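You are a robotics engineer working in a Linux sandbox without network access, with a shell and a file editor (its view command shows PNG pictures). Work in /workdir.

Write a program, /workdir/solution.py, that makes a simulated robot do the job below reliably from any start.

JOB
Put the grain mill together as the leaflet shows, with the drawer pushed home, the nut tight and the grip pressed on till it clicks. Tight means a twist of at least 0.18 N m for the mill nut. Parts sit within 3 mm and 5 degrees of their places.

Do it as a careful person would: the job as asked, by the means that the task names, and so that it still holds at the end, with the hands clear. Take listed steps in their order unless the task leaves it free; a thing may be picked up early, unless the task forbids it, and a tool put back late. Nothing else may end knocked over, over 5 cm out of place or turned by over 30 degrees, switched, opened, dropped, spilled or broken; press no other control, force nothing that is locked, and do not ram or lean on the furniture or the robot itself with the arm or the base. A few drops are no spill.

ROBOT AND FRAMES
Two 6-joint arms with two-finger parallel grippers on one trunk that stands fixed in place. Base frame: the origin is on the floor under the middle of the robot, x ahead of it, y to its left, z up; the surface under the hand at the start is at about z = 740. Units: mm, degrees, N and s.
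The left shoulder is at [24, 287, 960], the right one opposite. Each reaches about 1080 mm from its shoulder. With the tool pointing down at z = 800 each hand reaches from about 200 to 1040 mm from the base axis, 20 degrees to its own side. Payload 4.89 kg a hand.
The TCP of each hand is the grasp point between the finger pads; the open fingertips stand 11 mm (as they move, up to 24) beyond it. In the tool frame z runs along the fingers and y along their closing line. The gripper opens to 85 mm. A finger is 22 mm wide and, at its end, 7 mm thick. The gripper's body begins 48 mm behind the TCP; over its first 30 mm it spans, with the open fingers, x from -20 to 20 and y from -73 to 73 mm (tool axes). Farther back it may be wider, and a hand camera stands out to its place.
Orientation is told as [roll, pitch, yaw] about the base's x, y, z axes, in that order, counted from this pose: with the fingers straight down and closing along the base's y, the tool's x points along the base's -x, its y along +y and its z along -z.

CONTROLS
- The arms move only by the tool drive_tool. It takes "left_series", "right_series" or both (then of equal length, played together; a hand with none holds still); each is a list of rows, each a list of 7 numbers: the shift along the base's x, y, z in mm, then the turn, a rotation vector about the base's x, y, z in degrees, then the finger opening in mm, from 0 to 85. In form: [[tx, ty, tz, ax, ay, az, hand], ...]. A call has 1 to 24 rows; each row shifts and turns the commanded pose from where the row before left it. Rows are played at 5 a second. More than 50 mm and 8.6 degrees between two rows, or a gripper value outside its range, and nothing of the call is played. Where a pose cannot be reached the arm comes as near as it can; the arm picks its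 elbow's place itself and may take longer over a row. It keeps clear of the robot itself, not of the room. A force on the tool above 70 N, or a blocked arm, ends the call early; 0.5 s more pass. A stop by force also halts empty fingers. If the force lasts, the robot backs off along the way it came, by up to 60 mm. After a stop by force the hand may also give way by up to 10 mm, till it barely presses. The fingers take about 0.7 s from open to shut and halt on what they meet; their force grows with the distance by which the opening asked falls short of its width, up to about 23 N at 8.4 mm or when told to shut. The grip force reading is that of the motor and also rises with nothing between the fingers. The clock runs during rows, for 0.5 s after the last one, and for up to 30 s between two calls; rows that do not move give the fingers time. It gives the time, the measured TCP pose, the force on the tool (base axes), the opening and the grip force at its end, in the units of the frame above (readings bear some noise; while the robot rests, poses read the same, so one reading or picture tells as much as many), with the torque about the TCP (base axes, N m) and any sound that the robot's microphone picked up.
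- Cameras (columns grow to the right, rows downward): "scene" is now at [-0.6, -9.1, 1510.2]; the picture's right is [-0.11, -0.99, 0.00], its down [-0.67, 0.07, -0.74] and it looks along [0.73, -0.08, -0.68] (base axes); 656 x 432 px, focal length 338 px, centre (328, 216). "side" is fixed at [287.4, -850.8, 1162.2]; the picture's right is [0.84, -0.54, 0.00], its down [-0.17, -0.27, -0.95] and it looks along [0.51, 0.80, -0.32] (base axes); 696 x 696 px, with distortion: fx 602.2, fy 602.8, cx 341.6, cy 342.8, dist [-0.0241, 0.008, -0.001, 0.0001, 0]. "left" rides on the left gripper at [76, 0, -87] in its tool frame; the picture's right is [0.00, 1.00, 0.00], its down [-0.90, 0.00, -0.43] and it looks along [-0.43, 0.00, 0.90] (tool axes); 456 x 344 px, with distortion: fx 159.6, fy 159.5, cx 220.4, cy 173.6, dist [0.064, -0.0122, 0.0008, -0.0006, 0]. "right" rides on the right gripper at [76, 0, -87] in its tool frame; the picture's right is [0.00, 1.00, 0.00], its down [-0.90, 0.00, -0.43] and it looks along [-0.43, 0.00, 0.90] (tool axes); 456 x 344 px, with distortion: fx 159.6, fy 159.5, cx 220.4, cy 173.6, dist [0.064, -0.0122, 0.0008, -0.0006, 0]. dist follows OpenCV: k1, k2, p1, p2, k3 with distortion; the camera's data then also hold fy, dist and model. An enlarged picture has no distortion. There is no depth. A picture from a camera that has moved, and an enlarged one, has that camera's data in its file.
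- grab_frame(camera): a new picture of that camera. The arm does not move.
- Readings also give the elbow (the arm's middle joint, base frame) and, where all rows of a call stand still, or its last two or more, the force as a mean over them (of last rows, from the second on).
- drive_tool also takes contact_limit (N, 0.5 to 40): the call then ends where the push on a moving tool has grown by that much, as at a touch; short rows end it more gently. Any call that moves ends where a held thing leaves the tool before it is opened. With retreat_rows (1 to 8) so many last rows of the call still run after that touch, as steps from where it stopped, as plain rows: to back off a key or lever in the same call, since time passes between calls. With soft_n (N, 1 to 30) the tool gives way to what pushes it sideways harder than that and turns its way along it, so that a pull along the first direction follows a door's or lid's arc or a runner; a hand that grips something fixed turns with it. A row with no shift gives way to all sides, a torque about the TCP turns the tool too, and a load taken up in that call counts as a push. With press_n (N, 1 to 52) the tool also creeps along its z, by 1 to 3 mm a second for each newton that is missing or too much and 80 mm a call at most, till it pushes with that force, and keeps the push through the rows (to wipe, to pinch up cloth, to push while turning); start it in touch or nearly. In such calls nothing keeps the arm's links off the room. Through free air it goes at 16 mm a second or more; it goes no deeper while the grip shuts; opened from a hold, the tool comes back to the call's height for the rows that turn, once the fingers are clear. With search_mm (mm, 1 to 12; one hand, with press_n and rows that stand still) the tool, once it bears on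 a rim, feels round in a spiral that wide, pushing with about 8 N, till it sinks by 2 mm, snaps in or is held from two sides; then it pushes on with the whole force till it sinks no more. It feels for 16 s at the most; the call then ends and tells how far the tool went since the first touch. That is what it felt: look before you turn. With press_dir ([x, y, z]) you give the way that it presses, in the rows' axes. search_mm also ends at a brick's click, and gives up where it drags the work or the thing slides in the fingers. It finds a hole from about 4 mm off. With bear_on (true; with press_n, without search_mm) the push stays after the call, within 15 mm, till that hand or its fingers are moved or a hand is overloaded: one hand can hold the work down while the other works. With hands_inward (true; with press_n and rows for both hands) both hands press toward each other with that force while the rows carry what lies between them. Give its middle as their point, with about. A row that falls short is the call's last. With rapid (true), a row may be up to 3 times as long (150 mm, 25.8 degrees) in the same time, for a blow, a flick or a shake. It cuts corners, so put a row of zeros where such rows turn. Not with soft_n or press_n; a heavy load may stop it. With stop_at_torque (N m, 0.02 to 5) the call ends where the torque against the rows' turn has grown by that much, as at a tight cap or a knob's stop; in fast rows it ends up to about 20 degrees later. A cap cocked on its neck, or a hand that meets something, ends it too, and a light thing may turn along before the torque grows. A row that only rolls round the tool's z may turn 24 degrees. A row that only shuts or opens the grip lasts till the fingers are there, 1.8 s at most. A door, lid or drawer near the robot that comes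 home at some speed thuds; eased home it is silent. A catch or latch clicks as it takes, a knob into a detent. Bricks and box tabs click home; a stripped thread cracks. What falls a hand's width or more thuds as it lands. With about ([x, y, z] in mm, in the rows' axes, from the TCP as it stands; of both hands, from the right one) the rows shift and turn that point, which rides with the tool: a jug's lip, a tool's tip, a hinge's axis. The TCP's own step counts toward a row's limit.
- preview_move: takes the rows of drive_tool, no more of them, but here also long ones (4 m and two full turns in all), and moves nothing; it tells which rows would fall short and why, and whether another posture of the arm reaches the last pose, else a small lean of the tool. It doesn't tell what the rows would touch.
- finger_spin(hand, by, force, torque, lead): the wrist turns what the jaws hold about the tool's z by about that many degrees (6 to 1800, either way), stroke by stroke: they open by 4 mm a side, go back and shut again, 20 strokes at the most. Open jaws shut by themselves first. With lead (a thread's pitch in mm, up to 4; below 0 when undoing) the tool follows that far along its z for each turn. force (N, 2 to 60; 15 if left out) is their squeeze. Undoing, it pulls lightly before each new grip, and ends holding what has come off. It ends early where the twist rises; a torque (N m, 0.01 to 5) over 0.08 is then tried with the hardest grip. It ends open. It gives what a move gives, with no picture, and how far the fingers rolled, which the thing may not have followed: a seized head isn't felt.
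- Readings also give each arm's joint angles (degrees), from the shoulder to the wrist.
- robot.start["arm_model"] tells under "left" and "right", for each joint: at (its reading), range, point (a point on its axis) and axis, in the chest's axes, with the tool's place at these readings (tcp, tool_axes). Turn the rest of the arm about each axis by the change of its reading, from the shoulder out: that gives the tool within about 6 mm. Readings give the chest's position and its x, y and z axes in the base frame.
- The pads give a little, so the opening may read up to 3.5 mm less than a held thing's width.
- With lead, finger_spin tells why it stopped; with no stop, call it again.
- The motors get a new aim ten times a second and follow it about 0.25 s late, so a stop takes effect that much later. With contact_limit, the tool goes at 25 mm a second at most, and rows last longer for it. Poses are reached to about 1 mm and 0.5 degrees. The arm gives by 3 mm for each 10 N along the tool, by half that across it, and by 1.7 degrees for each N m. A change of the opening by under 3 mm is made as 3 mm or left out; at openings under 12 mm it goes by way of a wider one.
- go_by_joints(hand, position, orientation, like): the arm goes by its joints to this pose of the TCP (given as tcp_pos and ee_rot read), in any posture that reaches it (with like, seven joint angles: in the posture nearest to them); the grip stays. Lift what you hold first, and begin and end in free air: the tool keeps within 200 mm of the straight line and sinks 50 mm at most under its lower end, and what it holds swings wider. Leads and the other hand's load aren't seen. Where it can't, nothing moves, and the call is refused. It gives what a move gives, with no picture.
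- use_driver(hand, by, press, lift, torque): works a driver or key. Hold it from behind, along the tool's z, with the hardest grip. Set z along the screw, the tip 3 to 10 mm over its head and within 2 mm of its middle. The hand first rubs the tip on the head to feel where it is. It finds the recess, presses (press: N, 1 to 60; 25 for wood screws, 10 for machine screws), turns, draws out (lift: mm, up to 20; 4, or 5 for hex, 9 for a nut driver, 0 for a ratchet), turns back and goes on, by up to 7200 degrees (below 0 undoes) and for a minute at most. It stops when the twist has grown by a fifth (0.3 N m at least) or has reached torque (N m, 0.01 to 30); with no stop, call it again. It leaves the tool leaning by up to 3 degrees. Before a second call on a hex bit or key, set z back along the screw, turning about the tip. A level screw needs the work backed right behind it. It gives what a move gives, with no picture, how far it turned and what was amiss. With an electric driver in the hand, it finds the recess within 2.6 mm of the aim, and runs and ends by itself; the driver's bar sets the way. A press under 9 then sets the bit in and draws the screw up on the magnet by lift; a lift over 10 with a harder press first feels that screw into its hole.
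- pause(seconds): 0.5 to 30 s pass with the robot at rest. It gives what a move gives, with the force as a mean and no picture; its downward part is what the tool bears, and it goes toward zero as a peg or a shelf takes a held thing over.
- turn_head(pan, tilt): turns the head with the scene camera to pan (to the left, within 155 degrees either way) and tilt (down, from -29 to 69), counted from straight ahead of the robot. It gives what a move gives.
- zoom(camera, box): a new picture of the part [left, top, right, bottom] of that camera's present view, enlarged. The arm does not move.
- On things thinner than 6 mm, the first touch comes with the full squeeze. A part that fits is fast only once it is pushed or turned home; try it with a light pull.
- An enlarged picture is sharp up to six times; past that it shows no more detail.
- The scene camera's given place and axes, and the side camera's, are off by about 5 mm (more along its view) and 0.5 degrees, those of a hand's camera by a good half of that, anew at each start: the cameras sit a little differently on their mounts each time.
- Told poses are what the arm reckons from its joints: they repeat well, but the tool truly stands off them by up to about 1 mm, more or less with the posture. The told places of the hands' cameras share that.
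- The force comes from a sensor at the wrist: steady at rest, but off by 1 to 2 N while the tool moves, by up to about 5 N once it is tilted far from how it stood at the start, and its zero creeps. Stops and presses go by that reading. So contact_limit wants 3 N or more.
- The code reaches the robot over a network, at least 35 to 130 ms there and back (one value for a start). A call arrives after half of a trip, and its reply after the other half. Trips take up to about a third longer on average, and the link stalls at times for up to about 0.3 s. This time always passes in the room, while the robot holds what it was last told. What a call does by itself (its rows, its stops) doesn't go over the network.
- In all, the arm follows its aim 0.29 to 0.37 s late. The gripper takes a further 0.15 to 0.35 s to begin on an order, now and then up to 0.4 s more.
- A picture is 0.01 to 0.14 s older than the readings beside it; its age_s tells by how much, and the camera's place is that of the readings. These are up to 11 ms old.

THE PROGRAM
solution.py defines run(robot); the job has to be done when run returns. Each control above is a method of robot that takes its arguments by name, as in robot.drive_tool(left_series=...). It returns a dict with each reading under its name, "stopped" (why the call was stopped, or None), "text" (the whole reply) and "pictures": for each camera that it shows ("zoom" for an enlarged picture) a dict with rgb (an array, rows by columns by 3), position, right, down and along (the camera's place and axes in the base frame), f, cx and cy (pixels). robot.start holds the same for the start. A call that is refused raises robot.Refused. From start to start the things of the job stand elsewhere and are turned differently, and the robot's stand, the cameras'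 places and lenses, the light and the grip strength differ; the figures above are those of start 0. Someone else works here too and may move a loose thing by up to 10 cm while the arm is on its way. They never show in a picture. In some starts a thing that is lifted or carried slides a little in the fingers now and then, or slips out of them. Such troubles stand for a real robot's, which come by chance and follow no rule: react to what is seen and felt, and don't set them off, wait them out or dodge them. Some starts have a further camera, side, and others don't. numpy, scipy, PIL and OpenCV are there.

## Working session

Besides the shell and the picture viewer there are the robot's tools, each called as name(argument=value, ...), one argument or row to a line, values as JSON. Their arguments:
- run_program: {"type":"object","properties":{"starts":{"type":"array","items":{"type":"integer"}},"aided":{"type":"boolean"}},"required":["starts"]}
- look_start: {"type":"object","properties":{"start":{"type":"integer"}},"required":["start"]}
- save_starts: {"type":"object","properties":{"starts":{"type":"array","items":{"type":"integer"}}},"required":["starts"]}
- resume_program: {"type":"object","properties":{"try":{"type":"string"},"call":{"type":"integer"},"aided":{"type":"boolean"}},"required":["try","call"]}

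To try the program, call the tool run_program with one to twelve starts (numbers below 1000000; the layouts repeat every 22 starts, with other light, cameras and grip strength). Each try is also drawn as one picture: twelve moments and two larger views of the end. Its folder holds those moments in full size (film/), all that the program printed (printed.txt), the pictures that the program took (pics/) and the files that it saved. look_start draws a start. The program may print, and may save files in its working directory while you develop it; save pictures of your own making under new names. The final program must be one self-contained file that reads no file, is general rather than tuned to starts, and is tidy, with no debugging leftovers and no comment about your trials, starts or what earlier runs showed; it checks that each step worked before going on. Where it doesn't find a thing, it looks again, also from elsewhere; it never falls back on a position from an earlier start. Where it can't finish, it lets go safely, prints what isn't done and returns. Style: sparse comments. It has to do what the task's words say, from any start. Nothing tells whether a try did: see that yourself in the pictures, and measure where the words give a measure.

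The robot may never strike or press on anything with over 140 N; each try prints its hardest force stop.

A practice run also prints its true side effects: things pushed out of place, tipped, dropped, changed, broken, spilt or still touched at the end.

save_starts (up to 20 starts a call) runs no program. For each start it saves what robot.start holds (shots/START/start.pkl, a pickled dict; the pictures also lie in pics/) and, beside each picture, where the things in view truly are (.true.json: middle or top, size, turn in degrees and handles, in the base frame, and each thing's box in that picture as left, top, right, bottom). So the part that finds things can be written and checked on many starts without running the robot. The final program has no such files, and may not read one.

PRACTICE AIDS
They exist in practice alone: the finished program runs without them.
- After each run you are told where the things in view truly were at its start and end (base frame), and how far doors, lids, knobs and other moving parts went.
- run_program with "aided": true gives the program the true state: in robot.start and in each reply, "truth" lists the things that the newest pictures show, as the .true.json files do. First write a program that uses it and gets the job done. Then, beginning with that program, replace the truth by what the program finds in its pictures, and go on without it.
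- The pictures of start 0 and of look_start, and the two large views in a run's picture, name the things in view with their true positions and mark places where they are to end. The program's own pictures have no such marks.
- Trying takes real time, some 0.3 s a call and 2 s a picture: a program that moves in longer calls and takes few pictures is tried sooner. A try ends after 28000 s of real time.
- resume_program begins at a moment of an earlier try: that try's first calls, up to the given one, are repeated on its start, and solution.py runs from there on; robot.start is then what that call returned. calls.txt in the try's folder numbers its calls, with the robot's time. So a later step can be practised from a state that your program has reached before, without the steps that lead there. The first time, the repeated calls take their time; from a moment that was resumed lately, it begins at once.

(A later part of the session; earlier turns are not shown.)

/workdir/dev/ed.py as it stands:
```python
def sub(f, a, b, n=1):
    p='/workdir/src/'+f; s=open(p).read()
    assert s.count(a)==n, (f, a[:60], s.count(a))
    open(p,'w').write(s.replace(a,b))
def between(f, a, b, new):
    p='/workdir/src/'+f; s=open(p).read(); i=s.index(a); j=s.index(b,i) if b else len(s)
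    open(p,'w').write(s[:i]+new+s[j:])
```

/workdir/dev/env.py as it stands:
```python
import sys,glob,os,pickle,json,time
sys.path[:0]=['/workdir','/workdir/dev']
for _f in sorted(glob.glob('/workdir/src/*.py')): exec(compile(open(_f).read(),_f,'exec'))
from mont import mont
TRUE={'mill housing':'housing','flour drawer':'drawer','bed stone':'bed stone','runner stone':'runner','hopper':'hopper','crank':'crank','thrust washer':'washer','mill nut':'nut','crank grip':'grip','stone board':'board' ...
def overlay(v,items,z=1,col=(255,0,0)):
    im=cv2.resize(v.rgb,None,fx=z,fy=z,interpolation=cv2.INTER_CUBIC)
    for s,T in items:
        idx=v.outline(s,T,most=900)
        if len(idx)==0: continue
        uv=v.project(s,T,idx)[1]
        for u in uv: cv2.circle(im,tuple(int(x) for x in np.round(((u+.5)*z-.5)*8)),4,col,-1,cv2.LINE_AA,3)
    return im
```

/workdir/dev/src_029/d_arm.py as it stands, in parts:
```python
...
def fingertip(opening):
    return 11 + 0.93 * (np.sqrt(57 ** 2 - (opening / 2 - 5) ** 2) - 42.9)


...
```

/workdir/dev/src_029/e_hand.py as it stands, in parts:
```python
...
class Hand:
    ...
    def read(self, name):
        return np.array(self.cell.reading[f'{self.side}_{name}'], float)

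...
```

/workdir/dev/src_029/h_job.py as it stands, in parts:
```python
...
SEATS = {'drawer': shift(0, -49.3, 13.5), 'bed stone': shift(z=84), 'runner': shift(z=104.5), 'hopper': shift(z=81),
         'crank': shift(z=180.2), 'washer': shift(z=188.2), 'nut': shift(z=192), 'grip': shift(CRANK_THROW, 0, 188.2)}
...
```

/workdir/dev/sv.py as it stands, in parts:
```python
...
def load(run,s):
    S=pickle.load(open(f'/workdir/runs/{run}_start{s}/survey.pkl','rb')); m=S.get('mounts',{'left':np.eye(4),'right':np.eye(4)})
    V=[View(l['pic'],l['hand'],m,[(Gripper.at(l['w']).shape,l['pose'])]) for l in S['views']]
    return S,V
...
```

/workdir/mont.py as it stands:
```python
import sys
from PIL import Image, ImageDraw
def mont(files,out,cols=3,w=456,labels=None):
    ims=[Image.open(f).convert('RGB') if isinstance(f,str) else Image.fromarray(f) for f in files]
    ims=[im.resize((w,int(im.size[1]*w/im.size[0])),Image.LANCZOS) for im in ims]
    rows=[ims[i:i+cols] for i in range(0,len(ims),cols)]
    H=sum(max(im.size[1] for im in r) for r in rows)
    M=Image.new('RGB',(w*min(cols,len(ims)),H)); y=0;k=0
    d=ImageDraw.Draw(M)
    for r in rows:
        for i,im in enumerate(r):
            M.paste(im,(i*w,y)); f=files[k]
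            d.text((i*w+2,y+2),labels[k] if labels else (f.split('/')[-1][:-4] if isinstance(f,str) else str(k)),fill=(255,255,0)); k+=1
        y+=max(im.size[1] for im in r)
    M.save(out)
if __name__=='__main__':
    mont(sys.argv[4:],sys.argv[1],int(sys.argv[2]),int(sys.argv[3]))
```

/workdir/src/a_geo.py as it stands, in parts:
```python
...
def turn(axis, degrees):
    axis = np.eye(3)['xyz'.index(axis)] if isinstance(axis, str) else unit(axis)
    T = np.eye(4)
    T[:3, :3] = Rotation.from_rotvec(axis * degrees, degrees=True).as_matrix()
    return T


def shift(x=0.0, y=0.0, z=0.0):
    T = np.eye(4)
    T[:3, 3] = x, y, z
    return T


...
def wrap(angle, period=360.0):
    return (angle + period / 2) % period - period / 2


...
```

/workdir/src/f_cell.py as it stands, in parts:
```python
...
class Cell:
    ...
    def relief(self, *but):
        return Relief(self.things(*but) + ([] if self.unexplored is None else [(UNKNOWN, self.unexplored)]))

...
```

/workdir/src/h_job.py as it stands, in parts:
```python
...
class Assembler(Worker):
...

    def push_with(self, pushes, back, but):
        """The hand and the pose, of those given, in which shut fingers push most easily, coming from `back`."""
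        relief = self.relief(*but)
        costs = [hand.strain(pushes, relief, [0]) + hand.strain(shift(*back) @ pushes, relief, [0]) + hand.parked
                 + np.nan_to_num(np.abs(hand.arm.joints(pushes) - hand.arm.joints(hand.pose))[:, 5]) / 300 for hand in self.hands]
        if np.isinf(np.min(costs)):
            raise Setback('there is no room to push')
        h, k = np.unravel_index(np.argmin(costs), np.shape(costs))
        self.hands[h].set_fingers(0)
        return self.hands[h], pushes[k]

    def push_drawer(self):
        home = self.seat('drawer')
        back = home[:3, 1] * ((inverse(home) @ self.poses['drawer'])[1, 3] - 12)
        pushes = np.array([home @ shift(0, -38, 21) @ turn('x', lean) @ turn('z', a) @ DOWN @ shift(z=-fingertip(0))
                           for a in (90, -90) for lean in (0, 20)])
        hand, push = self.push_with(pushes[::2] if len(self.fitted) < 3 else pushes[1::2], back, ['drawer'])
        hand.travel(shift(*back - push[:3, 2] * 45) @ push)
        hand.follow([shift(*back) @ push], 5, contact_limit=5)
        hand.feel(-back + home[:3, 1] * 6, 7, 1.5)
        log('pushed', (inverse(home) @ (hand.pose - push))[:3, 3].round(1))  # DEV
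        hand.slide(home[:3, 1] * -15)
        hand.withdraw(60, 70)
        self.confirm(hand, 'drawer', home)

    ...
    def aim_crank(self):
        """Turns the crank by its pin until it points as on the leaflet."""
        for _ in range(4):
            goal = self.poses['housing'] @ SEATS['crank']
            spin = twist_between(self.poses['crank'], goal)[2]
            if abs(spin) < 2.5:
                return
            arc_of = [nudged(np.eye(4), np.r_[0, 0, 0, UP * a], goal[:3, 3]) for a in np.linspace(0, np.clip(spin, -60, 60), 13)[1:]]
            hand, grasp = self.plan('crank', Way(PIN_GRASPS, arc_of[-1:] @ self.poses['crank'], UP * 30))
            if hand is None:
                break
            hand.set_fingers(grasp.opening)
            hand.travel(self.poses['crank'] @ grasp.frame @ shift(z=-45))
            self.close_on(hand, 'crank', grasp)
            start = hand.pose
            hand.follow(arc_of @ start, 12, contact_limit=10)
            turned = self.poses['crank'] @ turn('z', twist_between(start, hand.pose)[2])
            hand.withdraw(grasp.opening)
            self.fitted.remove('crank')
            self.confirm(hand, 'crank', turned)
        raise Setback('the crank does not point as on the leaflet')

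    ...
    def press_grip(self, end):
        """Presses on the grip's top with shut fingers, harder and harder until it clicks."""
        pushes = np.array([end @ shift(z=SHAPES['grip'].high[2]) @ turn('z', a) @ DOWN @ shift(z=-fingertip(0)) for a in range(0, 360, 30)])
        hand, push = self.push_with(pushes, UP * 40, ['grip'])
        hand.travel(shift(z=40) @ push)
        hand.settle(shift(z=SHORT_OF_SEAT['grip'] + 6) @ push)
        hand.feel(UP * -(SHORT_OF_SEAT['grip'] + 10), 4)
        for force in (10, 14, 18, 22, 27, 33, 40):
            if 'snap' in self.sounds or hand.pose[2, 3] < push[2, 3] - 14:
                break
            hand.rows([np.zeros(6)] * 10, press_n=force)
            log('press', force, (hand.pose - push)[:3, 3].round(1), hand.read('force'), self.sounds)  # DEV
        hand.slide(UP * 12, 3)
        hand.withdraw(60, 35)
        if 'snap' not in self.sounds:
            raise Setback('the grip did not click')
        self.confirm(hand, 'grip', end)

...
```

run_program(
  starts=[25,26,28,29,30,31],
  aided=true,
)

```text
start 25: the program ran to its end; ended at 840 s after 417 calls; force stops 0; side effects: none; picture: runs/031_start25/film.png
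truly, at the start (base frame, mm): mill housing middle [885.0, -72.0, 841.0], turned 80.0 degrees; bed stone middle [794.0, 154.0, 758.0], turned 11.0 degrees; runner stone middle [826.0, 235.0, 790.0], turned -79.0 degrees; hopper middle [954.0, 250.0, 795.0], turned 31.0 degrees; crank middle [990.0, -283.0, 771.0], turned -90.0 degrees; thrust washer middle [905.0, -380.0, 758.0], turned -90.0 degrees; flour drawer middle [785.0, -251.0, 774.0], turned 84.0 degrees; crank grip middle [890.0, -205.0, 761.0], turned -178.0 degrees; mill nut middle [799.0, -385.0, 756.0], turned -36.0 degrees; stone board middle [911.0, 190.0, 744.0], turned -79.0 degrees; crank board middle [905.0, -310.0, 748.0], turned -90.0 degrees
truly, at the end (base frame, mm): mill housing middle [695.0, -72.0, 841.0], turned 47.0 degrees; bed stone middle [694.0, -72.0, 834.0], turned 47.0 degrees; runner stone middle [694.0, -72.0, 886.0], turned -135.0 degrees; hopper middle [694.0, -72.0, 868.0], turned -4.0 degrees; crank middle [703.0, -63.0, 935.0], turned 45.0 degrees; thrust washer middle [694.0, -72.0, 929.0], turned -88.0 degrees; flour drawer middle [707.0, -84.0, 780.0], turned 47.0 degrees; crank grip middle [754.0, -12.0, 948.0], turned 171.0 degrees; mill nut middle [695.0, -72.0, 939.0], turned -128.0 degrees
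truly, parts that move: light switch rocker turns from -7 (shut) to 7 (open) degrees: -7 at the start, -7 to -7 on the way, -7 at the end
DONE 839.8

start 26: the program ran to its end; ended at 1002 s after 509 calls; force stops 0; side effects: none; picture: runs/031_start26/film.png
truly, at the start (base frame, mm): mill housing middle [864.0, -2.0, 841.0], turned -89.0 degrees; bed stone middle [717.0, 183.0, 758.0], turned 161.0 degrees; runner stone middle [768.0, 313.0, 790.0], turned -96.0 degrees; hopper middle [912.0, 222.0, 795.0], turned -11.0 degrees; crank middle [940.0, -233.0, 771.0], turned -90.0 degrees; thrust washer middle [855.0, -330.0, 758.0], turned -90.0 degrees; flour drawer middle [825.0, -207.0, 774.0], turned -128.0 degrees; crank grip middle [978.0, -365.0, 761.0], turned -76.0 degrees; mill nut middle [737.0, -334.0, 756.0], turned 15.0 degrees; stone board middle [836.0, 245.0, 744.0], turned -96.0 degrees; crank board middle [855.0, -260.0, 748.0], turned -90.0 degrees
truly, at the end (base frame, mm): mill housing middle [637.0, -1.0, 841.0], turned -93.0 degrees; bed stone middle [637.0, -2.0, 834.0], turned -92.0 degrees; runner stone middle [638.0, -1.0, 886.0], turned -96.0 degrees; hopper middle [637.0, -2.0, 868.0], turned -28.0 degrees; crank middle [637.0, -14.0, 935.0], turned -93.0 degrees; thrust washer middle [637.0, -2.0, 929.0], turned -66.0 degrees; flour drawer middle [620.0, 0.0, 780.0], turned -93.0 degrees; crank grip middle [634.0, -86.0, 948.0], turned -49.0 degrees; mill nut middle [637.0, -1.0, 939.0], turned -29.0 degrees
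Setback: the bed stone slipped out of the fingers.
DONE 1001.7

start 28: the program ran to its end; ended at 902 s after 418 calls; force stops 0; side effects: none; picture: runs/031_start28/film.png
truly, at the start (base frame, mm): mill housing middle [848.0, -36.0, 841.0], turned -88.0 degrees; bed stone middle [717.0, 117.0, 758.0], turned -9.0 degrees; runner stone middle [762.0, 282.0, 790.0], turned -88.0 degrees; hopper middle [899.0, 242.0, 795.0], turned 93.0 degrees; crank middle [929.0, -227.0, 771.0], turned 95.0 degrees; thrust washer middle [855.0, -330.0, 758.0], turned -90.0 degrees; flour drawer middle [803.0, -215.0, 774.0], turned -90.0 degrees; crank grip middle [926.0, -450.0, 753.0], turned 17.0 degrees; mill nut middle [741.0, -305.0, 756.0], turned 102.0 degrees; crank board middle [855.0, -260.0, 748.0], turned -90.0 degrees
truly, at the end (base frame, mm): mill housing middle [642.0, -34.0, 841.0], turned -76.0 degrees; bed stone middle [642.0, -34.0, 834.0], turned -77.0 degrees; runner stone middle [642.0, -33.0, 886.0], turned -138.0 degrees; hopper middle [643.0, -34.0, 868.0], turned 75.0 degrees; crank middle [645.0, -46.0, 935.0], turned -79.0 degrees; thrust washer middle [642.0, -34.0, 929.0], turned -92.0 degrees; flour drawer middle [625.0, -37.0, 780.0], turned -76.0 degrees; crank grip middle [660.0, -117.0, 949.0], turned 47.0 degrees; mill nut middle [642.0, -34.0, 939.0], turned 52.0 degrees
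DONE 902.3

start 29: the program ran to its end; ended at 1218 s after 638 calls; force stops 0; side effects: none; picture: runs/031_start29/film.png
truly, at the start (base frame, mm): mill housing middle [795.0, 75.0, 841.0], turned -93.0 degrees; bed stone middle [793.0, 221.0, 758.0], turned -106.0 degrees; runner stone middle [726.0, 383.0, 790.0], turned -90.0 degrees; hopper middle [864.0, 353.0, 795.0], turned -49.0 degrees; crank middle [890.0, -133.0, 771.0], turned -90.0 degrees; thrust washer middle [805.0, -230.0, 758.0], turned -90.0 degrees; flour drawer middle [722.0, -117.0, 774.0], turned 11.0 degrees; crank grip middle [816.0, -64.0, 761.0], turned 130.0 degrees; mill nut middle [654.0, -233.0, 748.0], turned -35.0 degrees
truly, at the end (base frame, mm): mill housing middle [623.0, 76.0, 841.0], turned -106.0 degrees; bed stone middle [623.0, 76.0, 834.0], turned -106.0 degrees; runner stone middle [622.0, 76.0, 886.0], turned -106.0 degrees; hopper middle [623.0, 76.0, 868.0], turned -70.0 degrees; crank middle [618.0, 63.0, 935.0], turned -106.0 degrees; thrust washer middle [623.0, 76.0, 929.0], turned -51.0 degrees; flour drawer middle [606.0, 80.0, 780.0], turned -106.0 degrees; crank grip middle [598.0, -6.0, 948.0], turned 97.0 degrees; mill nut middle [623.0, 76.0, 939.0], turned -112.0 degrees
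truly, parts that move: light switch rocker turns from -7 (shut) to 7 (open) degrees: -7 at the start, -7 to -7 on the way, -7 at the end
Setback: the drawer slipped out of the fingers.
Setback: the crank slipped out of the fingers.
Setback: the nut slipped out of the fingers.
Setback: the nut is not where it was.
DONE 1217.8

start 30: the program ran to its end; ended at 816 s after 403 calls; force stops 0; side effects: none; picture: runs/031_start30/film.png
truly, at the start (base frame, mm): mill housing middle [861.0, -7.0, 841.0], turned -94.0 degrees; bed stone middle [776.0, 218.0, 758.0], turned -99.0 degrees; runner stone middle [761.0, 304.0, 790.0], turned -78.0 degrees; hopper middle [941.0, 277.0, 795.0], turned -102.0 degrees; crank middle [923.0, -240.0, 771.0], turned 102.0 degrees; thrust washer middle [855.0, -330.0, 758.0], turned -90.0 degrees; flour drawer middle [725.0, -219.0, 774.0], turned -165.0 degrees; crank grip middle [882.0, -449.0, 753.0], turned 69.0 degrees; mill nut middle [826.0, -281.0, 756.0], turned 71.0 degrees; crank board middle [855.0, -260.0, 748.0], turned -90.0 degrees
truly, at the end (base frame, mm): mill housing middle [651.0, -6.0, 841.0], turned -110.0 degrees; bed stone middle [652.0, -6.0, 834.0], turned -110.0 degrees; runner stone middle [652.0, -6.0, 886.0], turned -109.0 degrees; hopper middle [652.0, -6.0, 868.0], turned -133.0 degrees; crank middle [647.0, -19.0, 935.0], turned -109.0 degrees; thrust washer middle [651.0, -6.0, 929.0], turned -63.0 degrees; flour drawer middle [635.0, -1.0, 780.0], turned -110.0 degrees; crank grip middle [624.0, -86.0, 948.0], turned 86.0 degrees; mill nut middle [651.0, -6.0, 939.0], turned 34.0 degrees
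truly, parts that move: light switch rocker turns from -7 (shut) to 7 (open) degrees: -7 at the start, -7 to -7 on the way, -7 at the end
DONE 816.3

start 31: the program ran to its end; ended at 918 s after 475 calls; force stops 0; side effects: none; picture: runs/031_start31/film.png
truly, at the start (base frame, mm): mill housing middle [770.0, -21.0, 841.0], turned -79.0 degrees; bed stone middle [825.0, 134.0, 758.0], turned 161.0 degrees; runner stone middle [649.0, 294.0, 790.0], turned -94.0 degrees; hopper middle [821.0, 282.0, 795.0], turned -87.0 degrees; crank middle [840.0, -233.0, 771.0], turned -90.0 degrees; thrust washer middle [755.0, -330.0, 758.0], turned -90.0 degrees; flour drawer middle [681.0, -223.0, 774.0], turned -45.0 degrees; crank grip middle [930.0, -409.0, 753.0], turned 159.0 degrees; mill nut middle [680.0, -330.0, 756.0], turned -90.0 degrees; stone board middle [720.0, 230.0, 744.0], turned -94.0 degrees; crank board middle [755.0, -260.0, 748.0], turned -90.0 degrees
truly, at the end (base frame, mm): mill housing middle [624.0, -19.0, 841.0], turned -74.0 degrees; bed stone middle [624.0, -19.0, 834.0], turned 106.0 degrees; runner stone middle [624.0, -19.0, 886.0], turned -133.0 degrees; hopper middle [624.0, -20.0, 868.0], turned -119.0 degrees; crank middle [628.0, -32.0, 935.0], turned -74.0 degrees; thrust washer middle [623.0, -19.0, 929.0], turned -85.0 degrees; flour drawer middle [607.0, -23.0, 780.0], turned -74.0 degrees; crank grip middle [648.0, -100.0, 948.0], turned -147.0 degrees; mill nut middle [624.0, -19.0, 939.0], turned -145.0 degrees
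truly, parts that move: light switch rocker turns from -7 (shut) to 7 (open) degrees: -7 at the start, -7 to -7 on the way, -7 at the end
Setback: the nut slipped out of the fingers.
DONE 917.9
```

```bash
cd /workdir; for s in 25 26 28 29 30 31; do echo == $s; grep -E "confirm crank|mill crank|confirm grip|confirm nut|twists|confirm drawer|press " runs/031_start$s/log.txt | cut -c1-140; done; python - <<'EOF'
import pickle
exec(open('/workdir/dev/env.py').read())
for r in sorted(glob.glob('/workdir/runs/031_*')):
    out=[]
    for st in ('before_washer','before_nut','before_grip'):
        T=pickle.load(open(f'{r}/state_{st}.pkl','rb'))['truth']; out.append(round(wrap(T['crank']['yaw']-T['mill housing']['yaw']),1))
    print(r[-8:],out)
EOF
```

```text
== 25
 209.2 confirm drawer 0.59 [-0.1 -1.2  0. ] 0.1 0.2 ERR[-2.   0.9 -0.4] yaw0.5 t0
 479.1 confirm crank 0.74 [-0.4 -0.3 -0.6] 0.3 -0.3 ERR[-0.6  1.1  0.5] yaw0.4 t0
 753.4 twists [0.   0.34]
 759.4 confirm nut 0.84 [ 0.7 -0.2 -0.8] 0.2 -0.0 ERR[-2.   0.5  1.1] yaw175.4 t0
 787.1 mill crank 0.82 [-1.5 -0.7 -1. ] -0.1 ERR[-2.5  0.2  0.1] yaw0.5 t0
 819.9 press 10 [ 0.5 -0.7 -1. ] [-0.5  0.7  9.7] 
 822.6 press 14 [ 0.7 -0.1 -1.3] [-1.4 -0.3 13.8] 
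 825.2 press 18 [ 0.6 -0.6 -2.2] [-2.4 -0.7 17.4] snap
 834.0 confirm grip 0.91 [-0.8  0.3 -1.4] 0.8 0.0 ERR[-2.1  0.6  0.9] yaw-125.6 t0
== 26
 213.2 confirm drawer 0.57 [-0.1 -0.8  0. ] 0.1 -0.1 ERR[ 2.6 -0.9  0.8] yaw0.4 t0
 606.9 confirm crank 0.73 [-0.2  0.5 -0.2] 0.2 -0.0 ERR[ 1.9 -0.2  1.7] yaw-0.2 t0
 628.5 confirm crank 0.72 [-0.3  0.4  0.1] 0.6 0.4 ERR[ 1.9 -0.8  2. ] yaw-0.4 t0
 910.4 twists [ 0.    0.12  0.09  0.03  0.01 -0.04 -0.12  0.14  0.19  0.2   0.24  0.26  0.26  0.28  0.3 ]
 916.2 confirm nut 0.85 [-0.3 -0.1  0.1] 0.3 -0.0 ERR[ 1.1 -0.9  3. ] yaw-63.7 t0
 948.7 mill crank 0.78 [ 1.8  0.5 -1.9] -0.7 ERR[ 2.1 -1.4  0.1] yaw-0.1 t0
 982.5 press 10 [ 0.7  0.1 -1.7] [-1.  -0.8  9.1] 
 985.2 press 14 [ 0.8  0.2 -2. ] [-1.5 -1.2 14.9] 
 987.8 press 18 [ 0.7 -0.3 -2.9] [-2.3 -1.3 16.9] snap
 996.5 confirm grip 0.91 [-0.8  1.2 -0.3] 0.9 0.0 ERR[ 0.4 -0.3  2.1] yaw-44.2 t0
== 28
 220.6 confirm drawer 0.72 [-0.1 -1.   0. ] 0.1 -0.0 ERR[ 0.   0.6 -0.7] yaw-0.1 t0
 500.4 confirm crank 0.73 [-0.9  0.2  0.1] 0.5 0.4 ERR[-1.   1.3  0.7] yaw0.5 t0
 806.1 twists [ 0.    0.2   0.23  0.24  0.24  0.23  0.2   0.2   0.22  0.13  0.07  0.06 -0.01 -0.1   0.15  0.28  0.33]
 812.8 confirm nut 0.85 [ 0.2  0.  -0.1] 0.1 0.0 ERR[-0.7  1.3  1.5] yaw-128.1 t0
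 848.6 mill crank 0.77 [ 0.6 -0.9 -0.2] -1.2 ERR[-0.5  0.1  0.5] yaw0.4 t0
 881.8 press 10 [-0.1 -0.7 -0.2] [0.2 0.3 9.9] 
 884.6 press 14 [ 0.1 -0.6 -0.3] [ 0.   0.1 14.3] 
 887.3 press 18 [ 0.1 -0.9 -1.5] [-0.7 -0.6 17.6] snap
 896.9 confirm grip 0.87 [0.  0.3 0.3] 0.9 0.0 ERR[-1.1  1.2  0.2] yaw-125.6 t0
== 29
 369.7 confirm drawer 0.77 [-0.1 -1.2  0. ] 0.1 -0.1 ERR[ 0.1  0.1 -0.4] yaw0.6 t0
 714.7 confirm crank 0.75 [-0.1 -0.9 -0.3] 0.2 0.2 ERR[1.1 1.8 1.2] yaw0.3 t0
1127.3 twists [ 0.    0.28  0.25  0.22  0.2   0.17  0.2   0.12  0.1   0.06 -0.02 -0.05 -0.14  0.14  0.37]
1133.6 confirm nut 0.84 [ 0.  -0.2 -0.7] 0.3 0.0 ERR[-0.2  1.2  1.6] yaw6.5 t0
1164.8 mill crank 0.8 [-1.1  1.9 -1.9] -0.8 ERR[ 0.   2.9 -0.5] yaw-0.5 t0
1197.4 press 10 [ 0.2 -0.  -1.6] [-0.3 -1.5  9.9] 
1200.1 press 14 [ 0.   0.1 -1.7] [ 0.5 -1.3 14.2] 
1202.9 press 18 [-0.1 -0.3 -2.8] [-2.  -2.8 18.6] snap
1212.0 confirm grip 0.89 [-0.1 -0.3 -1.2] 0.6 -0.0 ERR[1.3 2.4 1.6] yaw156.5 t0
== 30
 214.9 confirm drawer 0.71 [ 0.6 -1.1  0. ] 0.1 -0.1 ERR[ 1.9 -0.6 -0.2] yaw-0.1 t0
 450.1 confirm crank 0.76 [-0.6  0.   0.1] 0.2 0.2 ERR[-1.  -0.6  1.4] yaw0.3 t0
 726.2 twists [ 0.    0.05  0.02 -0.03  0.12  0.12  0.24  0.26  0.31]
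 732.1 confirm nut 0.84 [-0.4 -0.4 -0.3] 0.3 -0.0 ERR[-0.6 -0.3  2.3] yaw-143.9 t0
 764.2 mill crank 0.81 [-0.2 -0.1 -1.4] -0.7 ERR[-1.2 -0.9  0.2] yaw-0.4 t0
 797.0 press 10 [ 0.6  0.  -0.9] [ 1.1 -0.8  9.9] 
 799.6 press 14 [ 0.9  0.1 -1.1] [-0.6 -1.  14.7] 
 802.3 press 18 [ 1.  -0.4 -2. ] [-2.  -1.6 16.7] snap
 811.1 confirm grip 0.87 [0.1 0.2 0.2] 0.8 -0.0 ERR[-1.  -0.9  1.5] yaw164.6 t0
== 31
 206.8 confirm drawer 0.77 [-0.3 -1.1  0. ] 0.1 0.0 ERR[ 2.6 -0.1 -0.7] yaw0.5 t0
 451.5 confirm crank 0.73 [ 0.3  0.8 -0.6] 0.4 0.4 ERR[-1.6 -1.1  0.6] yaw0.0 t0
 826.8 twists [0.   0.23 0.23 0.27 0.24 0.23 0.3 ]
 832.8 confirm nut 0.86 [ 0.1 -0.3 -0.4] 0.3 0.0 ERR[-1.5 -1.5  1.8] yaw71.6 t0
 867.6 mill crank 0.75 [ 1.1  1.6 -0.7] -1.2 ERR[-0.4 -0.   0.6] yaw-0.1 t0
 897.9 press 10 [ 1.2  0.2 -1. ] [-1.3 -1.4 10.3] 
 900.6 press 14 [ 0.8  0.  -1.1] [-0.2 -1.4 13.7] 
 903.3 press 18 [ 0.8 -0.2 -2.3] [-2.2 -2.5 18. ] snap
 912.7 confirm grip 0.87 [0.2 1.3 0.1] 0.9 -0.0 ERR[-0.4 -1.8  0.9] yaw72.8 t0
_start25 [-2.0, -2.0, -2.0]
_start26 [1.0, 1.0, 0.0]
_start28 [-2.0, -2.0, -3.0]
_start29 [0.0, 0.0, 0.0]
_start30 [1.0, 1.0, 1.0]
_start31 [1.0, 1.0, 0.0]
```

```bash
cd /workdir && cat > /tmp/e5.py <<'EOF'
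import sys; sys.path.insert(0,'/workdir/dev')
from ed import *
sub('h_job.py',"""        pushes = np.array([home @ shift(0, -38, 21) @ turn('x', lean) @ turn('z', a) @ DOWN @ shift(z=-fingertip(0))
                           for a in (90, -90) for lean in (0, 20)])
        hand, push = self.push_with(pushes[::2] if len(self.fitted) < 3 else pushes[1::2], back, ['drawer'])
""","""        pushes = np.array([home @ shift(0, -38, 21) @ turn('z', a) @ DOWN @ shift(z=-fingertip(0)) for a in (90, -90)])
        hand, push = self.push_with(pushes, back, 'drawer')
""")
sub('h_job.py',"self.push_with(pushes, UP * 40, ['grip'])","self.push_with(pushes, UP * 40, 'grip')")
sub('h_job.py',"def push_with(self, pushes, back, but):","def push_with(self, pushes, back, name):")
sub('h_job.py',"relief = self.relief(*but)","relief = self.relief(name)")
sub('h_job.py',"""        for _ in range(4):
            goal = self.poses['housing'] @ SEATS['crank']""","""        for tolerance in (1.8, 2.2, 2.6, 3):
            goal = self.poses['housing'] @ SEATS['crank']""")
sub('h_job.py',"if abs(spin) < 2.5:","if abs(spin) < tolerance:")
EOF
python /tmp/e5.py; python -c "exec(open('dev/env.py').read())"
```

```text
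(no output)
```

run_program(
  starts=[32,44,45,46,47,48],
  aided=true,
)

```text
start 32: the program ran to its end; ended at 1038 s after 535 calls; force stops 0; side effects: none; picture: runs/032_start32/film.png
truly, at the start (base frame, mm): mill housing middle [790.0, 22.0, 841.0], turned 95.0 degrees; bed stone middle [747.0, 252.0, 758.0], turned -177.0 degrees; runner stone middle [738.0, 330.0, 790.0], turned -83.0 degrees; hopper middle [895.0, 279.0, 795.0], turned 99.0 degrees; crank middle [955.0, -188.0, 770.0], turned 118.0 degrees; thrust washer middle [855.0, -280.0, 758.0], turned -90.0 degrees; flour drawer middle [803.0, -165.0, 774.0], turned -90.0 degrees; crank grip middle [951.0, -315.0, 761.0], turned -20.0 degrees; mill nut middle [776.0, -268.0, 756.0], turned 12.0 degrees; crank board middle [855.0, -210.0, 748.0], turned -90.0 degrees
truly, at the end (base frame, mm): mill housing middle [624.0, 23.0, 841.0], turned 113.0 degrees; bed stone middle [624.0, 23.0, 834.0], turned 112.0 degrees; runner stone middle [624.0, 23.0, 886.0], turned -123.0 degrees; hopper middle [623.0, 23.0, 868.0], turned 63.0 degrees; crank middle [619.0, 35.0, 935.0], turned 112.0 degrees; thrust washer middle [623.0, 23.0, 929.0], turned -68.0 degrees; flour drawer middle [640.0, 29.0, 780.0], turned 113.0 degrees; crank grip middle [592.0, 101.0, 948.0], turned 7.0 degrees; mill nut middle [624.0, 23.0, 939.0], turned -10.0 degrees
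truly, parts that move: light switch rocker turns from -7 (shut) to 7 (open) degrees: -7 at the start, -7 to -7 on the way, -7 at the end
Setback: the crank has shifted in the fingers.
Setback: the grip slipped out of the fingers.
DONE 1038.3

start 44: the program ran to its end; ended at 842 s after 427 calls; force stops 0; side effects: none; picture: runs/032_start44/film.png
truly, at the start (base frame, mm): mill housing middle [833.0, -61.0, 841.0], turned -92.0 degrees; bed stone middle [682.0, 168.0, 758.0], turned 96.0 degrees; runner stone middle [703.0, 249.0, 790.0], turned -82.0 degrees; hopper middle [836.0, 284.0, 795.0], turned 40.0 degrees; crank middle [890.0, -283.0, 771.0], turned -90.0 degrees; thrust washer middle [805.0, -380.0, 758.0], turned -90.0 degrees; flour drawer middle [727.0, -253.0, 774.0], turned 91.0 degrees; crank grip middle [962.0, -407.0, 753.0], turned -11.0 degrees; mill nut middle [665.0, -374.0, 749.0], turned 105.0 degrees; stone board middle [786.0, 201.0, 744.0], turned -82.0 degrees
truly, at the end (base frame, mm): mill housing middle [622.0, -59.0, 841.0], turned -91.0 degrees; bed stone middle [621.0, -59.0, 834.0], turned 89.0 degrees; runner stone middle [622.0, -59.0, 886.0], turned -91.0 degrees; hopper middle [622.0, -59.0, 868.0], turned 8.0 degrees; crank middle [622.0, -72.0, 935.0], turned -91.0 degrees; thrust washer middle [621.0, -59.0, 930.0], turned -60.0 degrees; flour drawer middle [605.0, -59.0, 780.0], turned -91.0 degrees; crank grip middle [621.0, -144.0, 949.0], turned 39.0 degrees; mill nut middle [622.0, -59.0, 940.0], turned -163.0 degrees
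truly, parts that move: light switch rocker turns from -7 (shut) to 7 (open) degrees: -7 at the start, -7 to -7 on the way, -7 at the end
DONE 842.1

start 45: the program ran to its end; ended at 866 s after 420 calls; force stops 0; side effects: none; picture: runs/032_start45/film.png
truly, at the start (base frame, mm): mill housing middle [825.0, 35.0, 841.0], turned -83.0 degrees; bed stone middle [666.0, 218.0, 758.0], turned -115.0 degrees; runner stone middle [713.0, 345.0, 790.0], turned -92.0 degrees; hopper middle [814.0, 225.0, 795.0], turned -6.0 degrees; crank middle [933.0, -292.0, 763.0], turned 167.0 degrees; thrust washer middle [817.0, -282.0, 758.0], turned -93.0 degrees; flour drawer middle [700.0, -171.0, 774.0], turned -1.0 degrees; crank grip middle [836.0, -128.0, 761.0], turned 30.0 degrees; mill nut middle [653.0, -272.0, 748.0], turned 2.0 degrees; stone board middle [786.0, 283.0, 744.0], turned -92.0 degrees; crank board middle [820.0, -212.0, 748.0], turned -93.0 degrees
truly, at the end (base frame, mm): mill housing middle [625.0, 37.0, 841.0], turned -83.0 degrees; bed stone middle [625.0, 38.0, 834.0], turned -84.0 degrees; runner stone middle [625.0, 38.0, 886.0], turned -83.0 degrees; hopper middle [624.0, 38.0, 868.0], turned -34.0 degrees; crank middle [626.0, 25.0, 935.0], turned -84.0 degrees; thrust washer middle [625.0, 37.0, 929.0], turned -59.0 degrees; flour drawer middle [608.0, 35.0, 780.0], turned -83.0 degrees; crank grip middle [634.0, -46.0, 948.0], turned 111.0 degrees; mill nut middle [625.0, 37.0, 939.0], turned -63.0 degrees
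DONE 866.2

start 46: the program ran to its end; ended at 1011 s after 507 calls; force stops 0; side effects: none; picture: runs/032_start46/film.png
truly, at the start (base frame, mm): mill housing middle [798.0, 135.0, 841.0], turned 87.0 degrees; bed stone middle [726.0, 350.0, 758.0], turned -155.0 degrees; runner stone middle [780.0, 430.0, 790.0], turned -90.0 degrees; hopper middle [919.0, 372.0, 795.0], turned -112.0 degrees; crank middle [922.0, -77.0, 771.0], turned -90.0 degrees; thrust washer middle [837.0, -174.0, 758.0], turned -90.0 degrees; flour drawer middle [770.0, -48.0, 774.0], turned 156.0 degrees; crank grip middle [976.0, -301.0, 753.0], turned -141.0 degrees; mill nut middle [719.0, -174.0, 756.0], turned -74.0 degrees; stone board middle [855.0, 370.0, 744.0], turned -90.0 degrees; crank board middle [837.0, -104.0, 748.0], turned -90.0 degrees
truly, at the end (base frame, mm): mill housing middle [640.0, 134.0, 841.0], turned 68.0 degrees; bed stone middle [640.0, 134.0, 834.0], turned -113.0 degrees; runner stone middle [640.0, 135.0, 886.0], turned -113.0 degrees; hopper middle [639.0, 135.0, 868.0], turned -127.0 degrees; crank middle [645.0, 148.0, 935.0], turned 67.0 degrees; thrust washer middle [639.0, 134.0, 929.0], turned -40.0 degrees; flour drawer middle [656.0, 129.0, 780.0], turned 68.0 degrees; crank grip middle [673.0, 213.0, 949.0], turned -157.0 degrees; mill nut middle [640.0, 134.0, 939.0], turned -114.0 degrees
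Setback: the hopper has shifted in the fingers.
DONE 1010.8

start 47: the program ran to its end; ended at 1253 s after 669 calls; force stops 0; side effects: none; picture: runs/032_start47/film.png
truly, at the start (base frame, mm): mill housing middle [885.0, -72.0, 841.0], turned 80.0 degrees; bed stone middle [794.0, 154.0, 758.0], turned 11.0 degrees; runner stone middle [826.0, 235.0, 790.0], turned -79.0 degrees; hopper middle [954.0, 250.0, 795.0], turned 31.0 degrees; crank middle [990.0, -283.0, 771.0], turned -90.0 degrees; thrust washer middle [905.0, -380.0, 758.0], turned -90.0 degrees; flour drawer middle [785.0, -251.0, 774.0], turned 84.0 degrees; crank grip middle [890.0, -205.0, 761.0], turned -178.0 degrees; mill nut middle [799.0, -385.0, 756.0], turned -36.0 degrees; crank board middle [905.0, -310.0, 748.0], turned -90.0 degrees
truly, at the end (base frame, mm): mill housing middle [694.0, -72.0, 841.0], turned 44.0 degrees; bed stone middle [695.0, -72.0, 834.0], turned 44.0 degrees; runner stone middle [694.0, -72.0, 886.0], turned -76.0 degrees; hopper middle [695.0, -71.0, 868.0], turned 10.0 degrees; crank middle [704.0, -62.0, 935.0], turned 44.0 degrees; thrust washer middle [694.0, -72.0, 929.0], turned -78.0 degrees; flour drawer middle [706.0, -85.0, 780.0], turned 44.0 degrees; crank grip middle [756.0, -13.0, 948.0], turned 168.0 degrees; mill nut middle [694.0, -72.0, 939.0], turned -69.0 degrees
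Setback: the drawer does not slide in.
Setback: the drawer does not slide in.
DONE 1253.3

start 48: the program ran to its end; ended at 1180 s after 622 calls; force stops 0; side effects: none; picture: runs/032_start48/film.png
truly, at the start (base frame, mm): mill housing middle [864.0, -2.0, 841.0], turned -89.0 degrees; bed stone middle [717.0, 183.0, 758.0], turned 161.0 degrees; runner stone middle [768.0, 313.0, 790.0], turned -96.0 degrees; hopper middle [912.0, 223.0, 795.0], turned -11.0 degrees; crank middle [940.0, -233.0, 771.0], turned -90.0 degrees; thrust washer middle [855.0, -330.0, 758.0], turned -90.0 degrees; flour drawer middle [825.0, -207.0, 774.0], turned -128.0 degrees; crank grip middle [978.0, -365.0, 761.0], turned -76.0 degrees; mill nut middle [737.0, -334.0, 756.0], turned 15.0 degrees; stone board middle [836.0, 246.0, 744.0], turned -96.0 degrees; crank board middle [855.0, -260.0, 748.0], turned -90.0 degrees
truly, at the end (base frame, mm): mill housing middle [639.0, -1.0, 841.0], turned -102.0 degrees; bed stone middle [639.0, -1.0, 834.0], turned -103.0 degrees; runner stone middle [640.0, -1.0, 886.0], turned -105.0 degrees; hopper middle [639.0, -1.0, 868.0], turned -31.0 degrees; crank middle [636.0, -14.0, 935.0], turned -105.0 degrees; thrust washer middle [639.0, -2.0, 929.0], turned -59.0 degrees; flour drawer middle [622.0, 2.0, 780.0], turned -102.0 degrees; crank grip middle [618.0, -83.0, 948.0], turned 60.0 degrees; mill nut middle [639.0, -1.0, 939.0], turned -137.0 degrees
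truly, parts that move: light switch rocker turns from -7 (shut) to 7 (open) degrees: -7 at the start, -7 to -7 on the way, -7 at the end
Setback: the drawer cannot be placed from this grasp.
Setback: the nut slipped out of the fingers.
DONE 1180.3
```

```bash
cd /workdir; awk '/before_drawer/{f=1} /before_bed/{f=0} f' runs/032_start47/log.txt | grep -v -E "still|refit|study" | cut -c1-150 | head -80
```

```text
 141.4 STATE before_drawer 63
 141.4 plan drawer Way 3.5 right (array([-0.01, -0.01, -1.  ]), array([-23.,   4.,  48.]), 0.0)
 154.8 plan drawer Way 3.0 right (array([-0., -0., -1.]), array([-23.,   4.,  48.]), 0.0)
 161.3 feel [ -0.  -0. -26.] None [ 818.6 -278.8  802.7] [0.1 0.3 0.1] 25.6
 163.2 feel [ 0.  -0.1 -6.2] None [ 819.  -278.9  796.2] [ 0.3  0.3 -0.1] 25.6
 164.8 closed drawer 8.0 35.5 [0.5 0.3 0. ] [ 0.4  0.  -0.3]
 166.7 lifted 8.0 [ 0.1  0.4 -1.6] [-0.09 -0.02 -0.02]
 166.7 load drawer 0.73 [ 0.51  0.72 -0.23] [ 0.1  0.2 -0.5] ERR[-0.8 -1.9  0.1] yaw0.8 t0
 172.4 mill housing 0.7 [-3.2 -5.2 -0.7] 0.5 ERR[-2.5 -3.6  0.7] yaw1.0 t0
 175.1 load drawer 0.71 [-0.38 -1.04  1.  ] [ 0.   0.6 -0.4] ERR[-1.5 -1.  -0.3] yaw1.0 t0
 179.9 feel [-43.8  43.8  -0. ] stopped in row 7  [ 777.7 -196.3  804.7] [ 0.6 -0.4 -1. ] 8.0
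 186.8 mill housing 0.7 [ 0.2  0.3 -0.1] 0.0 ERR[-2.3 -3.3  0.6] yaw1.0 t0
 189.5 load drawer 0.7 [-0.37  0.04  0.49] [-0.1  0.  -0. ] ERR[-1.2 -0.8 -0.7] yaw1.4 t1
 196.0 feel [-43.9  43.8  -0. ] stopped in row 6  [ 778.4 -195.5  804.2] [ 0.9  0.1 -1.3] 8.0
 202.7 mill housing 0.71 [-0.1 -0.1 -0.1] 0.1 ERR[-2.4 -3.3  0.5] yaw1.1 t0
 205.4 load drawer 0.72 [ 0.36  0.29 -0.13] [-0.  -0.1  0.1] ERR[-1.6 -1.2 -0.3] yaw0.9 t1
 211.4 feel [-44.   43.7  -0. ] stopped in row 6  [ 778.3 -197.3  804.7] [ 1.   0.2 -1.1] 8.0
 212.5 SETBACK the drawer does not slide in
 213.6 STATE setback116 116
 221.8 feel [ -0.   -0.  -45.1] stopped in row 12 [ 664.2 -343.2  788.8] [0.4 0.1 0. ] 8.0
 224.7 feel [ -0.  -0. -16.] stopped in row 7  [ 664.3 -343.3  788.9] [0.6 0.4 0.2] 8.0
 227.5 put down drawer [ 679.95 -325.58  740.14] askew 0 tool [ 0.01  0.01 -1.  ] [-0.4  0.5 -0.1]
 252.7 find rests 0.44 
 252.7 find crank 0.4 ERR[ 0.1  1.  -0.5] yaw1.4 t0
 252.7 find washer 0.49 ERR[ 3.1 -1.5 -0.5] yaw89.4 t0
 252.7 plan drawer Way 3.0 right (array([-0., -0., -1.]), array([-23.,   4.,  48.]), 0.0)
 268.7 plan drawer Way 3.0 right (array([-0., -0., -1.]), array([-23.,   4.,  48.]), 0.0)
 275.2 feel [ -0.  -0. -26.] None [ 665.  -344.9  794.1] [ 0.2  0.2 -0.1] 26.0
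 277.2 feel [-0.   0.8 -6. ] None [ 665.4 -343.8  788.1] [ 0.1  0.2 -0.1] 26.0
 278.7 closed drawer 8.0 35.2 [ 0.1  0.1 -0.1] [ 0.4  0.4 -0. ]
 280.6 lifted 8.0 [ 0.2  0.1 -1.4] [-0.06  0.03 -0.04]
 280.6 load drawer 0.71 [ 0.06 -0.3  -0.03] [-0.2  0.8 -0.7] ERR[-1.2 -1.1 -0.1] yaw0.6 t0
 287.4 mill housing 0.7 [-0.9 -1.7  1. ] -0.3 ERR[-2.3 -3.3  0.6] yaw1.1 t0
 290.1 load drawer 0.71 [-0.31  0.07  0.77] [ 0.3  0.6 -0.1] ERR[-1.5 -0.5 -0.7] yaw0.4 t0
 296.3 feel [-43.9  43.8  -0.1] stopped in row 7  [ 778.1 -196.3  803.9] [ 0.8 -0.3 -1. ] 8.0
 303.6 mill housing 0.68 [ 0.1 -0.1  0.1] -0.1 ERR[-2.1 -3.3  0.8] yaw1.0 t0
 306.5 load drawer 0.69 [-0.04  0.09 -0.18] [ 0.1 -0.  -0. ] ERR[-1.4 -0.4 -1.1] yaw1.0 t1
 313.1 feel [-43.8  43.8  -0.1] stopped in row 7  [ 779.1 -194.8  803.9] [ 1.  -1.  -1.6] 8.0
 320.0 mill housing 0.68 [-0.1  0.1 -0.2] 0.1 ERR[-2.2 -3.2  0.5] yaw1.1 t0
 322.8 load drawer 0.7 [-0.27  0.09  1.39] [-0.6  0.2 -0.3] ERR[-1.  -0.8 -1.9] yaw1.4 t1
 329.2 feel [-43.9  43.7  -0.1] stopped in row 6  [ 777.6 -198.   806.1] [ 0.7 -0.9 -0.9] 8.0
 330.1 SETBACK the drawer does not slide in
 331.2 STATE setback202 202
 339.3 feel [ -0.   -0.  -45.5] stopped in row 12 [ 664.  -344.   788.5] [0.2 0.1 0.7] 8.0
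 342.2 feel [ -0.  -0. -16.] stopped in row 6  [ 663.9 -343.3  788.4] [0.5 0.1 0.5] 8.0
 345.0 put down drawer [ 680.28 -325.41  738.62] askew 0 tool [ 0.03  0.01 -1.  ] [ 0.5  0.2 -1. ]
 366.7 find leaflet 0.52 ERR[ -7.2 -38.9  -0.9] yaw1.4 t0
 366.7 find rests 0.65 
 366.7 find crank 0.53 ERR[-4.3 -0.6 -1. ] yaw0.9 t0
 366.7 plan drawer Way 3.1 right (array([-0.01, -0.  , -1.  ]), array([-23.,   4.,  48.]), 0.0)
 383.7 plan drawer Way 3.0 right (array([-0., -0., -1.]), array([-23.,   4.,  48.]), 0.0)
 390.2 feel [ -0.  -0. -26.] None [ 664.1 -344.4  793.5] [0.2 0.1 0.1] 26.0
 391.9 feel [-0.4  0.1 -5.4] None [ 663.3 -344.4  787.9] [0.4 0.  0. ] 26.0
 393.4 closed drawer 8.0 35.8 [ 0.4  0.  -0.1] [-0.4 -0.1 -0.3]
 395.4 lifted 8.0 [ 0.1  0.4 -1. ] [-0.08  0.01 -0.02]
 395.4 load drawer 0.71 [-0.85 -0.14 -0.21] [-0.5  0.5 -0.8] ERR[-1.4 -0.6  0.4] yaw0.7 t0
 402.5 mill housing 0.69 [ 3.2 -1.9  0.2] 0.1 ERR[-2.2 -2.8  0.6] yaw1.1 t0
 405.2 load drawer 0.72 [ 0.09 -0.02  0.77] [ 0.5  0.4 -0.1] ERR[-1.5 -1.3 -1.1] yaw1.0 t1
 414.3 feel [-43.9  43.8  -0.1] None [ 742.2 -159.4  804.2] [ 3.1  0.9 -1.2] 8.0
 435.9 feel [-42.9  42.8  -0.1] stopped in row 17 [ 754.6 -137.6  798.3] [ 0.9 -0.7  0. ] 0.0
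 435.9 pushed [ 0.1 -1.5 -0.4]
 445.0 mill housing 0.71 [ 0.3  0.3 -0.4] 0.1 ERR[-1.9 -2.4  0.2] yaw1.2 t0
 445.0 confirm drawer 0.58 [-0.9  0.1  0. ] 0.2 0.2 ERR[-3.4 -2.6 -0.5] yaw1.4 t0
```

```bash
cd /workdir && awk '/before_drawer/{f=1} /before_bed/{f=0} f' runs/032_start48/log.txt | grep -v -E "still|refit|feel" | cut -c1-170 | head -24; echo; grep -B8 -A3 "SETBACK" runs/032_start46/log.txt | grep -v feel | cut -c1-150;  echo; grep -B8 -A3 "SETBACK the crank" runs/032_start32/log.txt | grep -v feel | cut -c1-150
```

```text
 143.8 STATE before_drawer 65
 143.8 plan drawer Way 3.4 right (array([-0.,  0., -1.]), array([23., -4., 48.]), 0.0)
 154.2 study drawer 0.84 0.87 moved [ 1.2 -0.4 -0. ] tilt 0.0 ERR[-0.7  0.5  0.4] yaw0.4 t0
 156.5 study drawer 0.82 0.88 moved [ 0.9 -0.5 -0. ] tilt 0.0 ERR[-0.9  0.4  0.4] yaw0.5 t0
 156.5 plan drawer Way 3.0 right (array([-0., -0., -1.]), array([23., -4., 48.]), 0.0)
 165.7 closed drawer 8.1 34.9 [0.4 0.2 0.1] [0.1 0.3 0.1]
 167.5 lifted 8.1 [ 0.   0.1 -1.3] [-0.01  0.04 -0.04]
 167.5 load drawer 0.8 [ 0.34  1.77 -1.59] [-0.3 -0.1 -0.1] ERR[-2.1  0.5  1.1] yaw-0.4 t0
 167.5 SETBACK the drawer cannot be placed from this grasp
 168.7 STATE setback80 80
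 181.3 put down drawer [ 574.1  -243.19  742.73] askew 0 tool [ 0. -0. -1.] [0.2 0.3 2.1]
 205.2 find rests 0.52 
 205.2 plan drawer Way 3.1 right (array([-0.  , -0.01, -1.  ]), array([23., -4., 48.]), 0.0)
 211.1 study drawer 0.77 0.85 moved [-0.3  0.  -0.4] tilt 0.0 ERR[-2.3  0.3  0.2] yaw-0.1 t0
 213.4 study drawer 0.78 0.85 moved [ 0.3  0.1 -0.4] tilt 0.0 ERR[-1.7  0.3  0.2] yaw-0.1 t0
 213.4 plan drawer Way 3.0 right (array([ 0.,  0., -1.]), array([23., -4., 48.]), 0.0)
 222.4 closed drawer 8.1 34.7 [0.  0.2 0.4] [ 0.3 -0.6 -0.1]
 224.2 lifted 8.1 [-0.3  0.  -1.2] [ 0.02 -0.02 -0.01]
 224.2 load drawer 0.75 [ 0.1   1.59 -1.89] [-0.2 -0.  -0.2] ERR[-2.2 -0.2  1.5] yaw0.2 t0
 231.6 mill housing 0.78 [ 0.6  1.  -0.6] 0.8 ERR[-0.9 -0.2  1.7] yaw0.8 t0
 234.1 load drawer 0.73 [-0.5   0.29  0.02] [-0.3  0.   0.1] ERR[-1.8  0.2  1.6] yaw0.3 t1
 263.9 pushed [ 0.7 -0.7  0.2]
 272.6 mill housing 0.84 [ 0.1  0.4 -1. ] -0.4 ERR[-0.7  0.3  0.7] yaw0.3 t0
 272.6 confirm drawer 0.75 [-0.2 -1.3  0. ] 0.1 -0.2 ERR[-0.8  0.8 -0.1] yaw0.1 t0

 428.8 closed hopper 4.8 23.6 [-0.5  1.3  1. ] [ 0.3 -0.3 -1.1]
 430.7 lifted 4.8 [-0.1  0.4 -2.4] [-0.01  0.09 -0.01]
 430.7 load hopper 0.76 [ 0.74 -0.85 -0.68] [0.6 0.1 0. ] ERR[ 0.1 -0.5  1.3] yaw113.7 t0
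 440.8 mill housing 0.59 [0.1 0.3 0.5] 0.0 ERR[-0.6  1.   1.6] yaw-0.3 t0
 440.8 tip 0.07 [ 0.13 -1.07  0.14]
 443.4 load hopper 0.3 [-8.05  1.93 -7.76] [ -2.1 -15.   -0.2] ERR[ -3.4 -20.5  29.2] yaw112.0 t15
 443.4 SETBACK the hopper has shifted in the fingers
 445.4 STATE setback244 244

 438.0 plan crank Way 8.2 right (array([ 0.2 , -0.28, -0.94]), array([ 2., -1., 26.]), 7.0)
 440.6 refit crank 0.72 0.26 20.0
 440.6 study crank 0.72 0.76 moved [ 0.1  0.1 -0.1] tilt 20.0 ERR[0.9 1.9 0.6] yaw-0.4 t20
 451.0 closed crank 31.6 34.3 [ 1.2 -1.2 -1.1] [ 0.1  0.1 -0.2]
 453.0 lifted 31.6 [ 1.1 -1.2 -3.2] [ 0.12  0.09 -0.04]
 453.0 load crank 0.4 [-4.78  2.36  8.4 ] [ 3.3 -2.4 -6.4] ERR[ 7.2 -4.6 -4.4] yaw0.3 t19
 453.0 SETBACK the crank has shifted in the fingers
 457.3 STATE setback252 252
```

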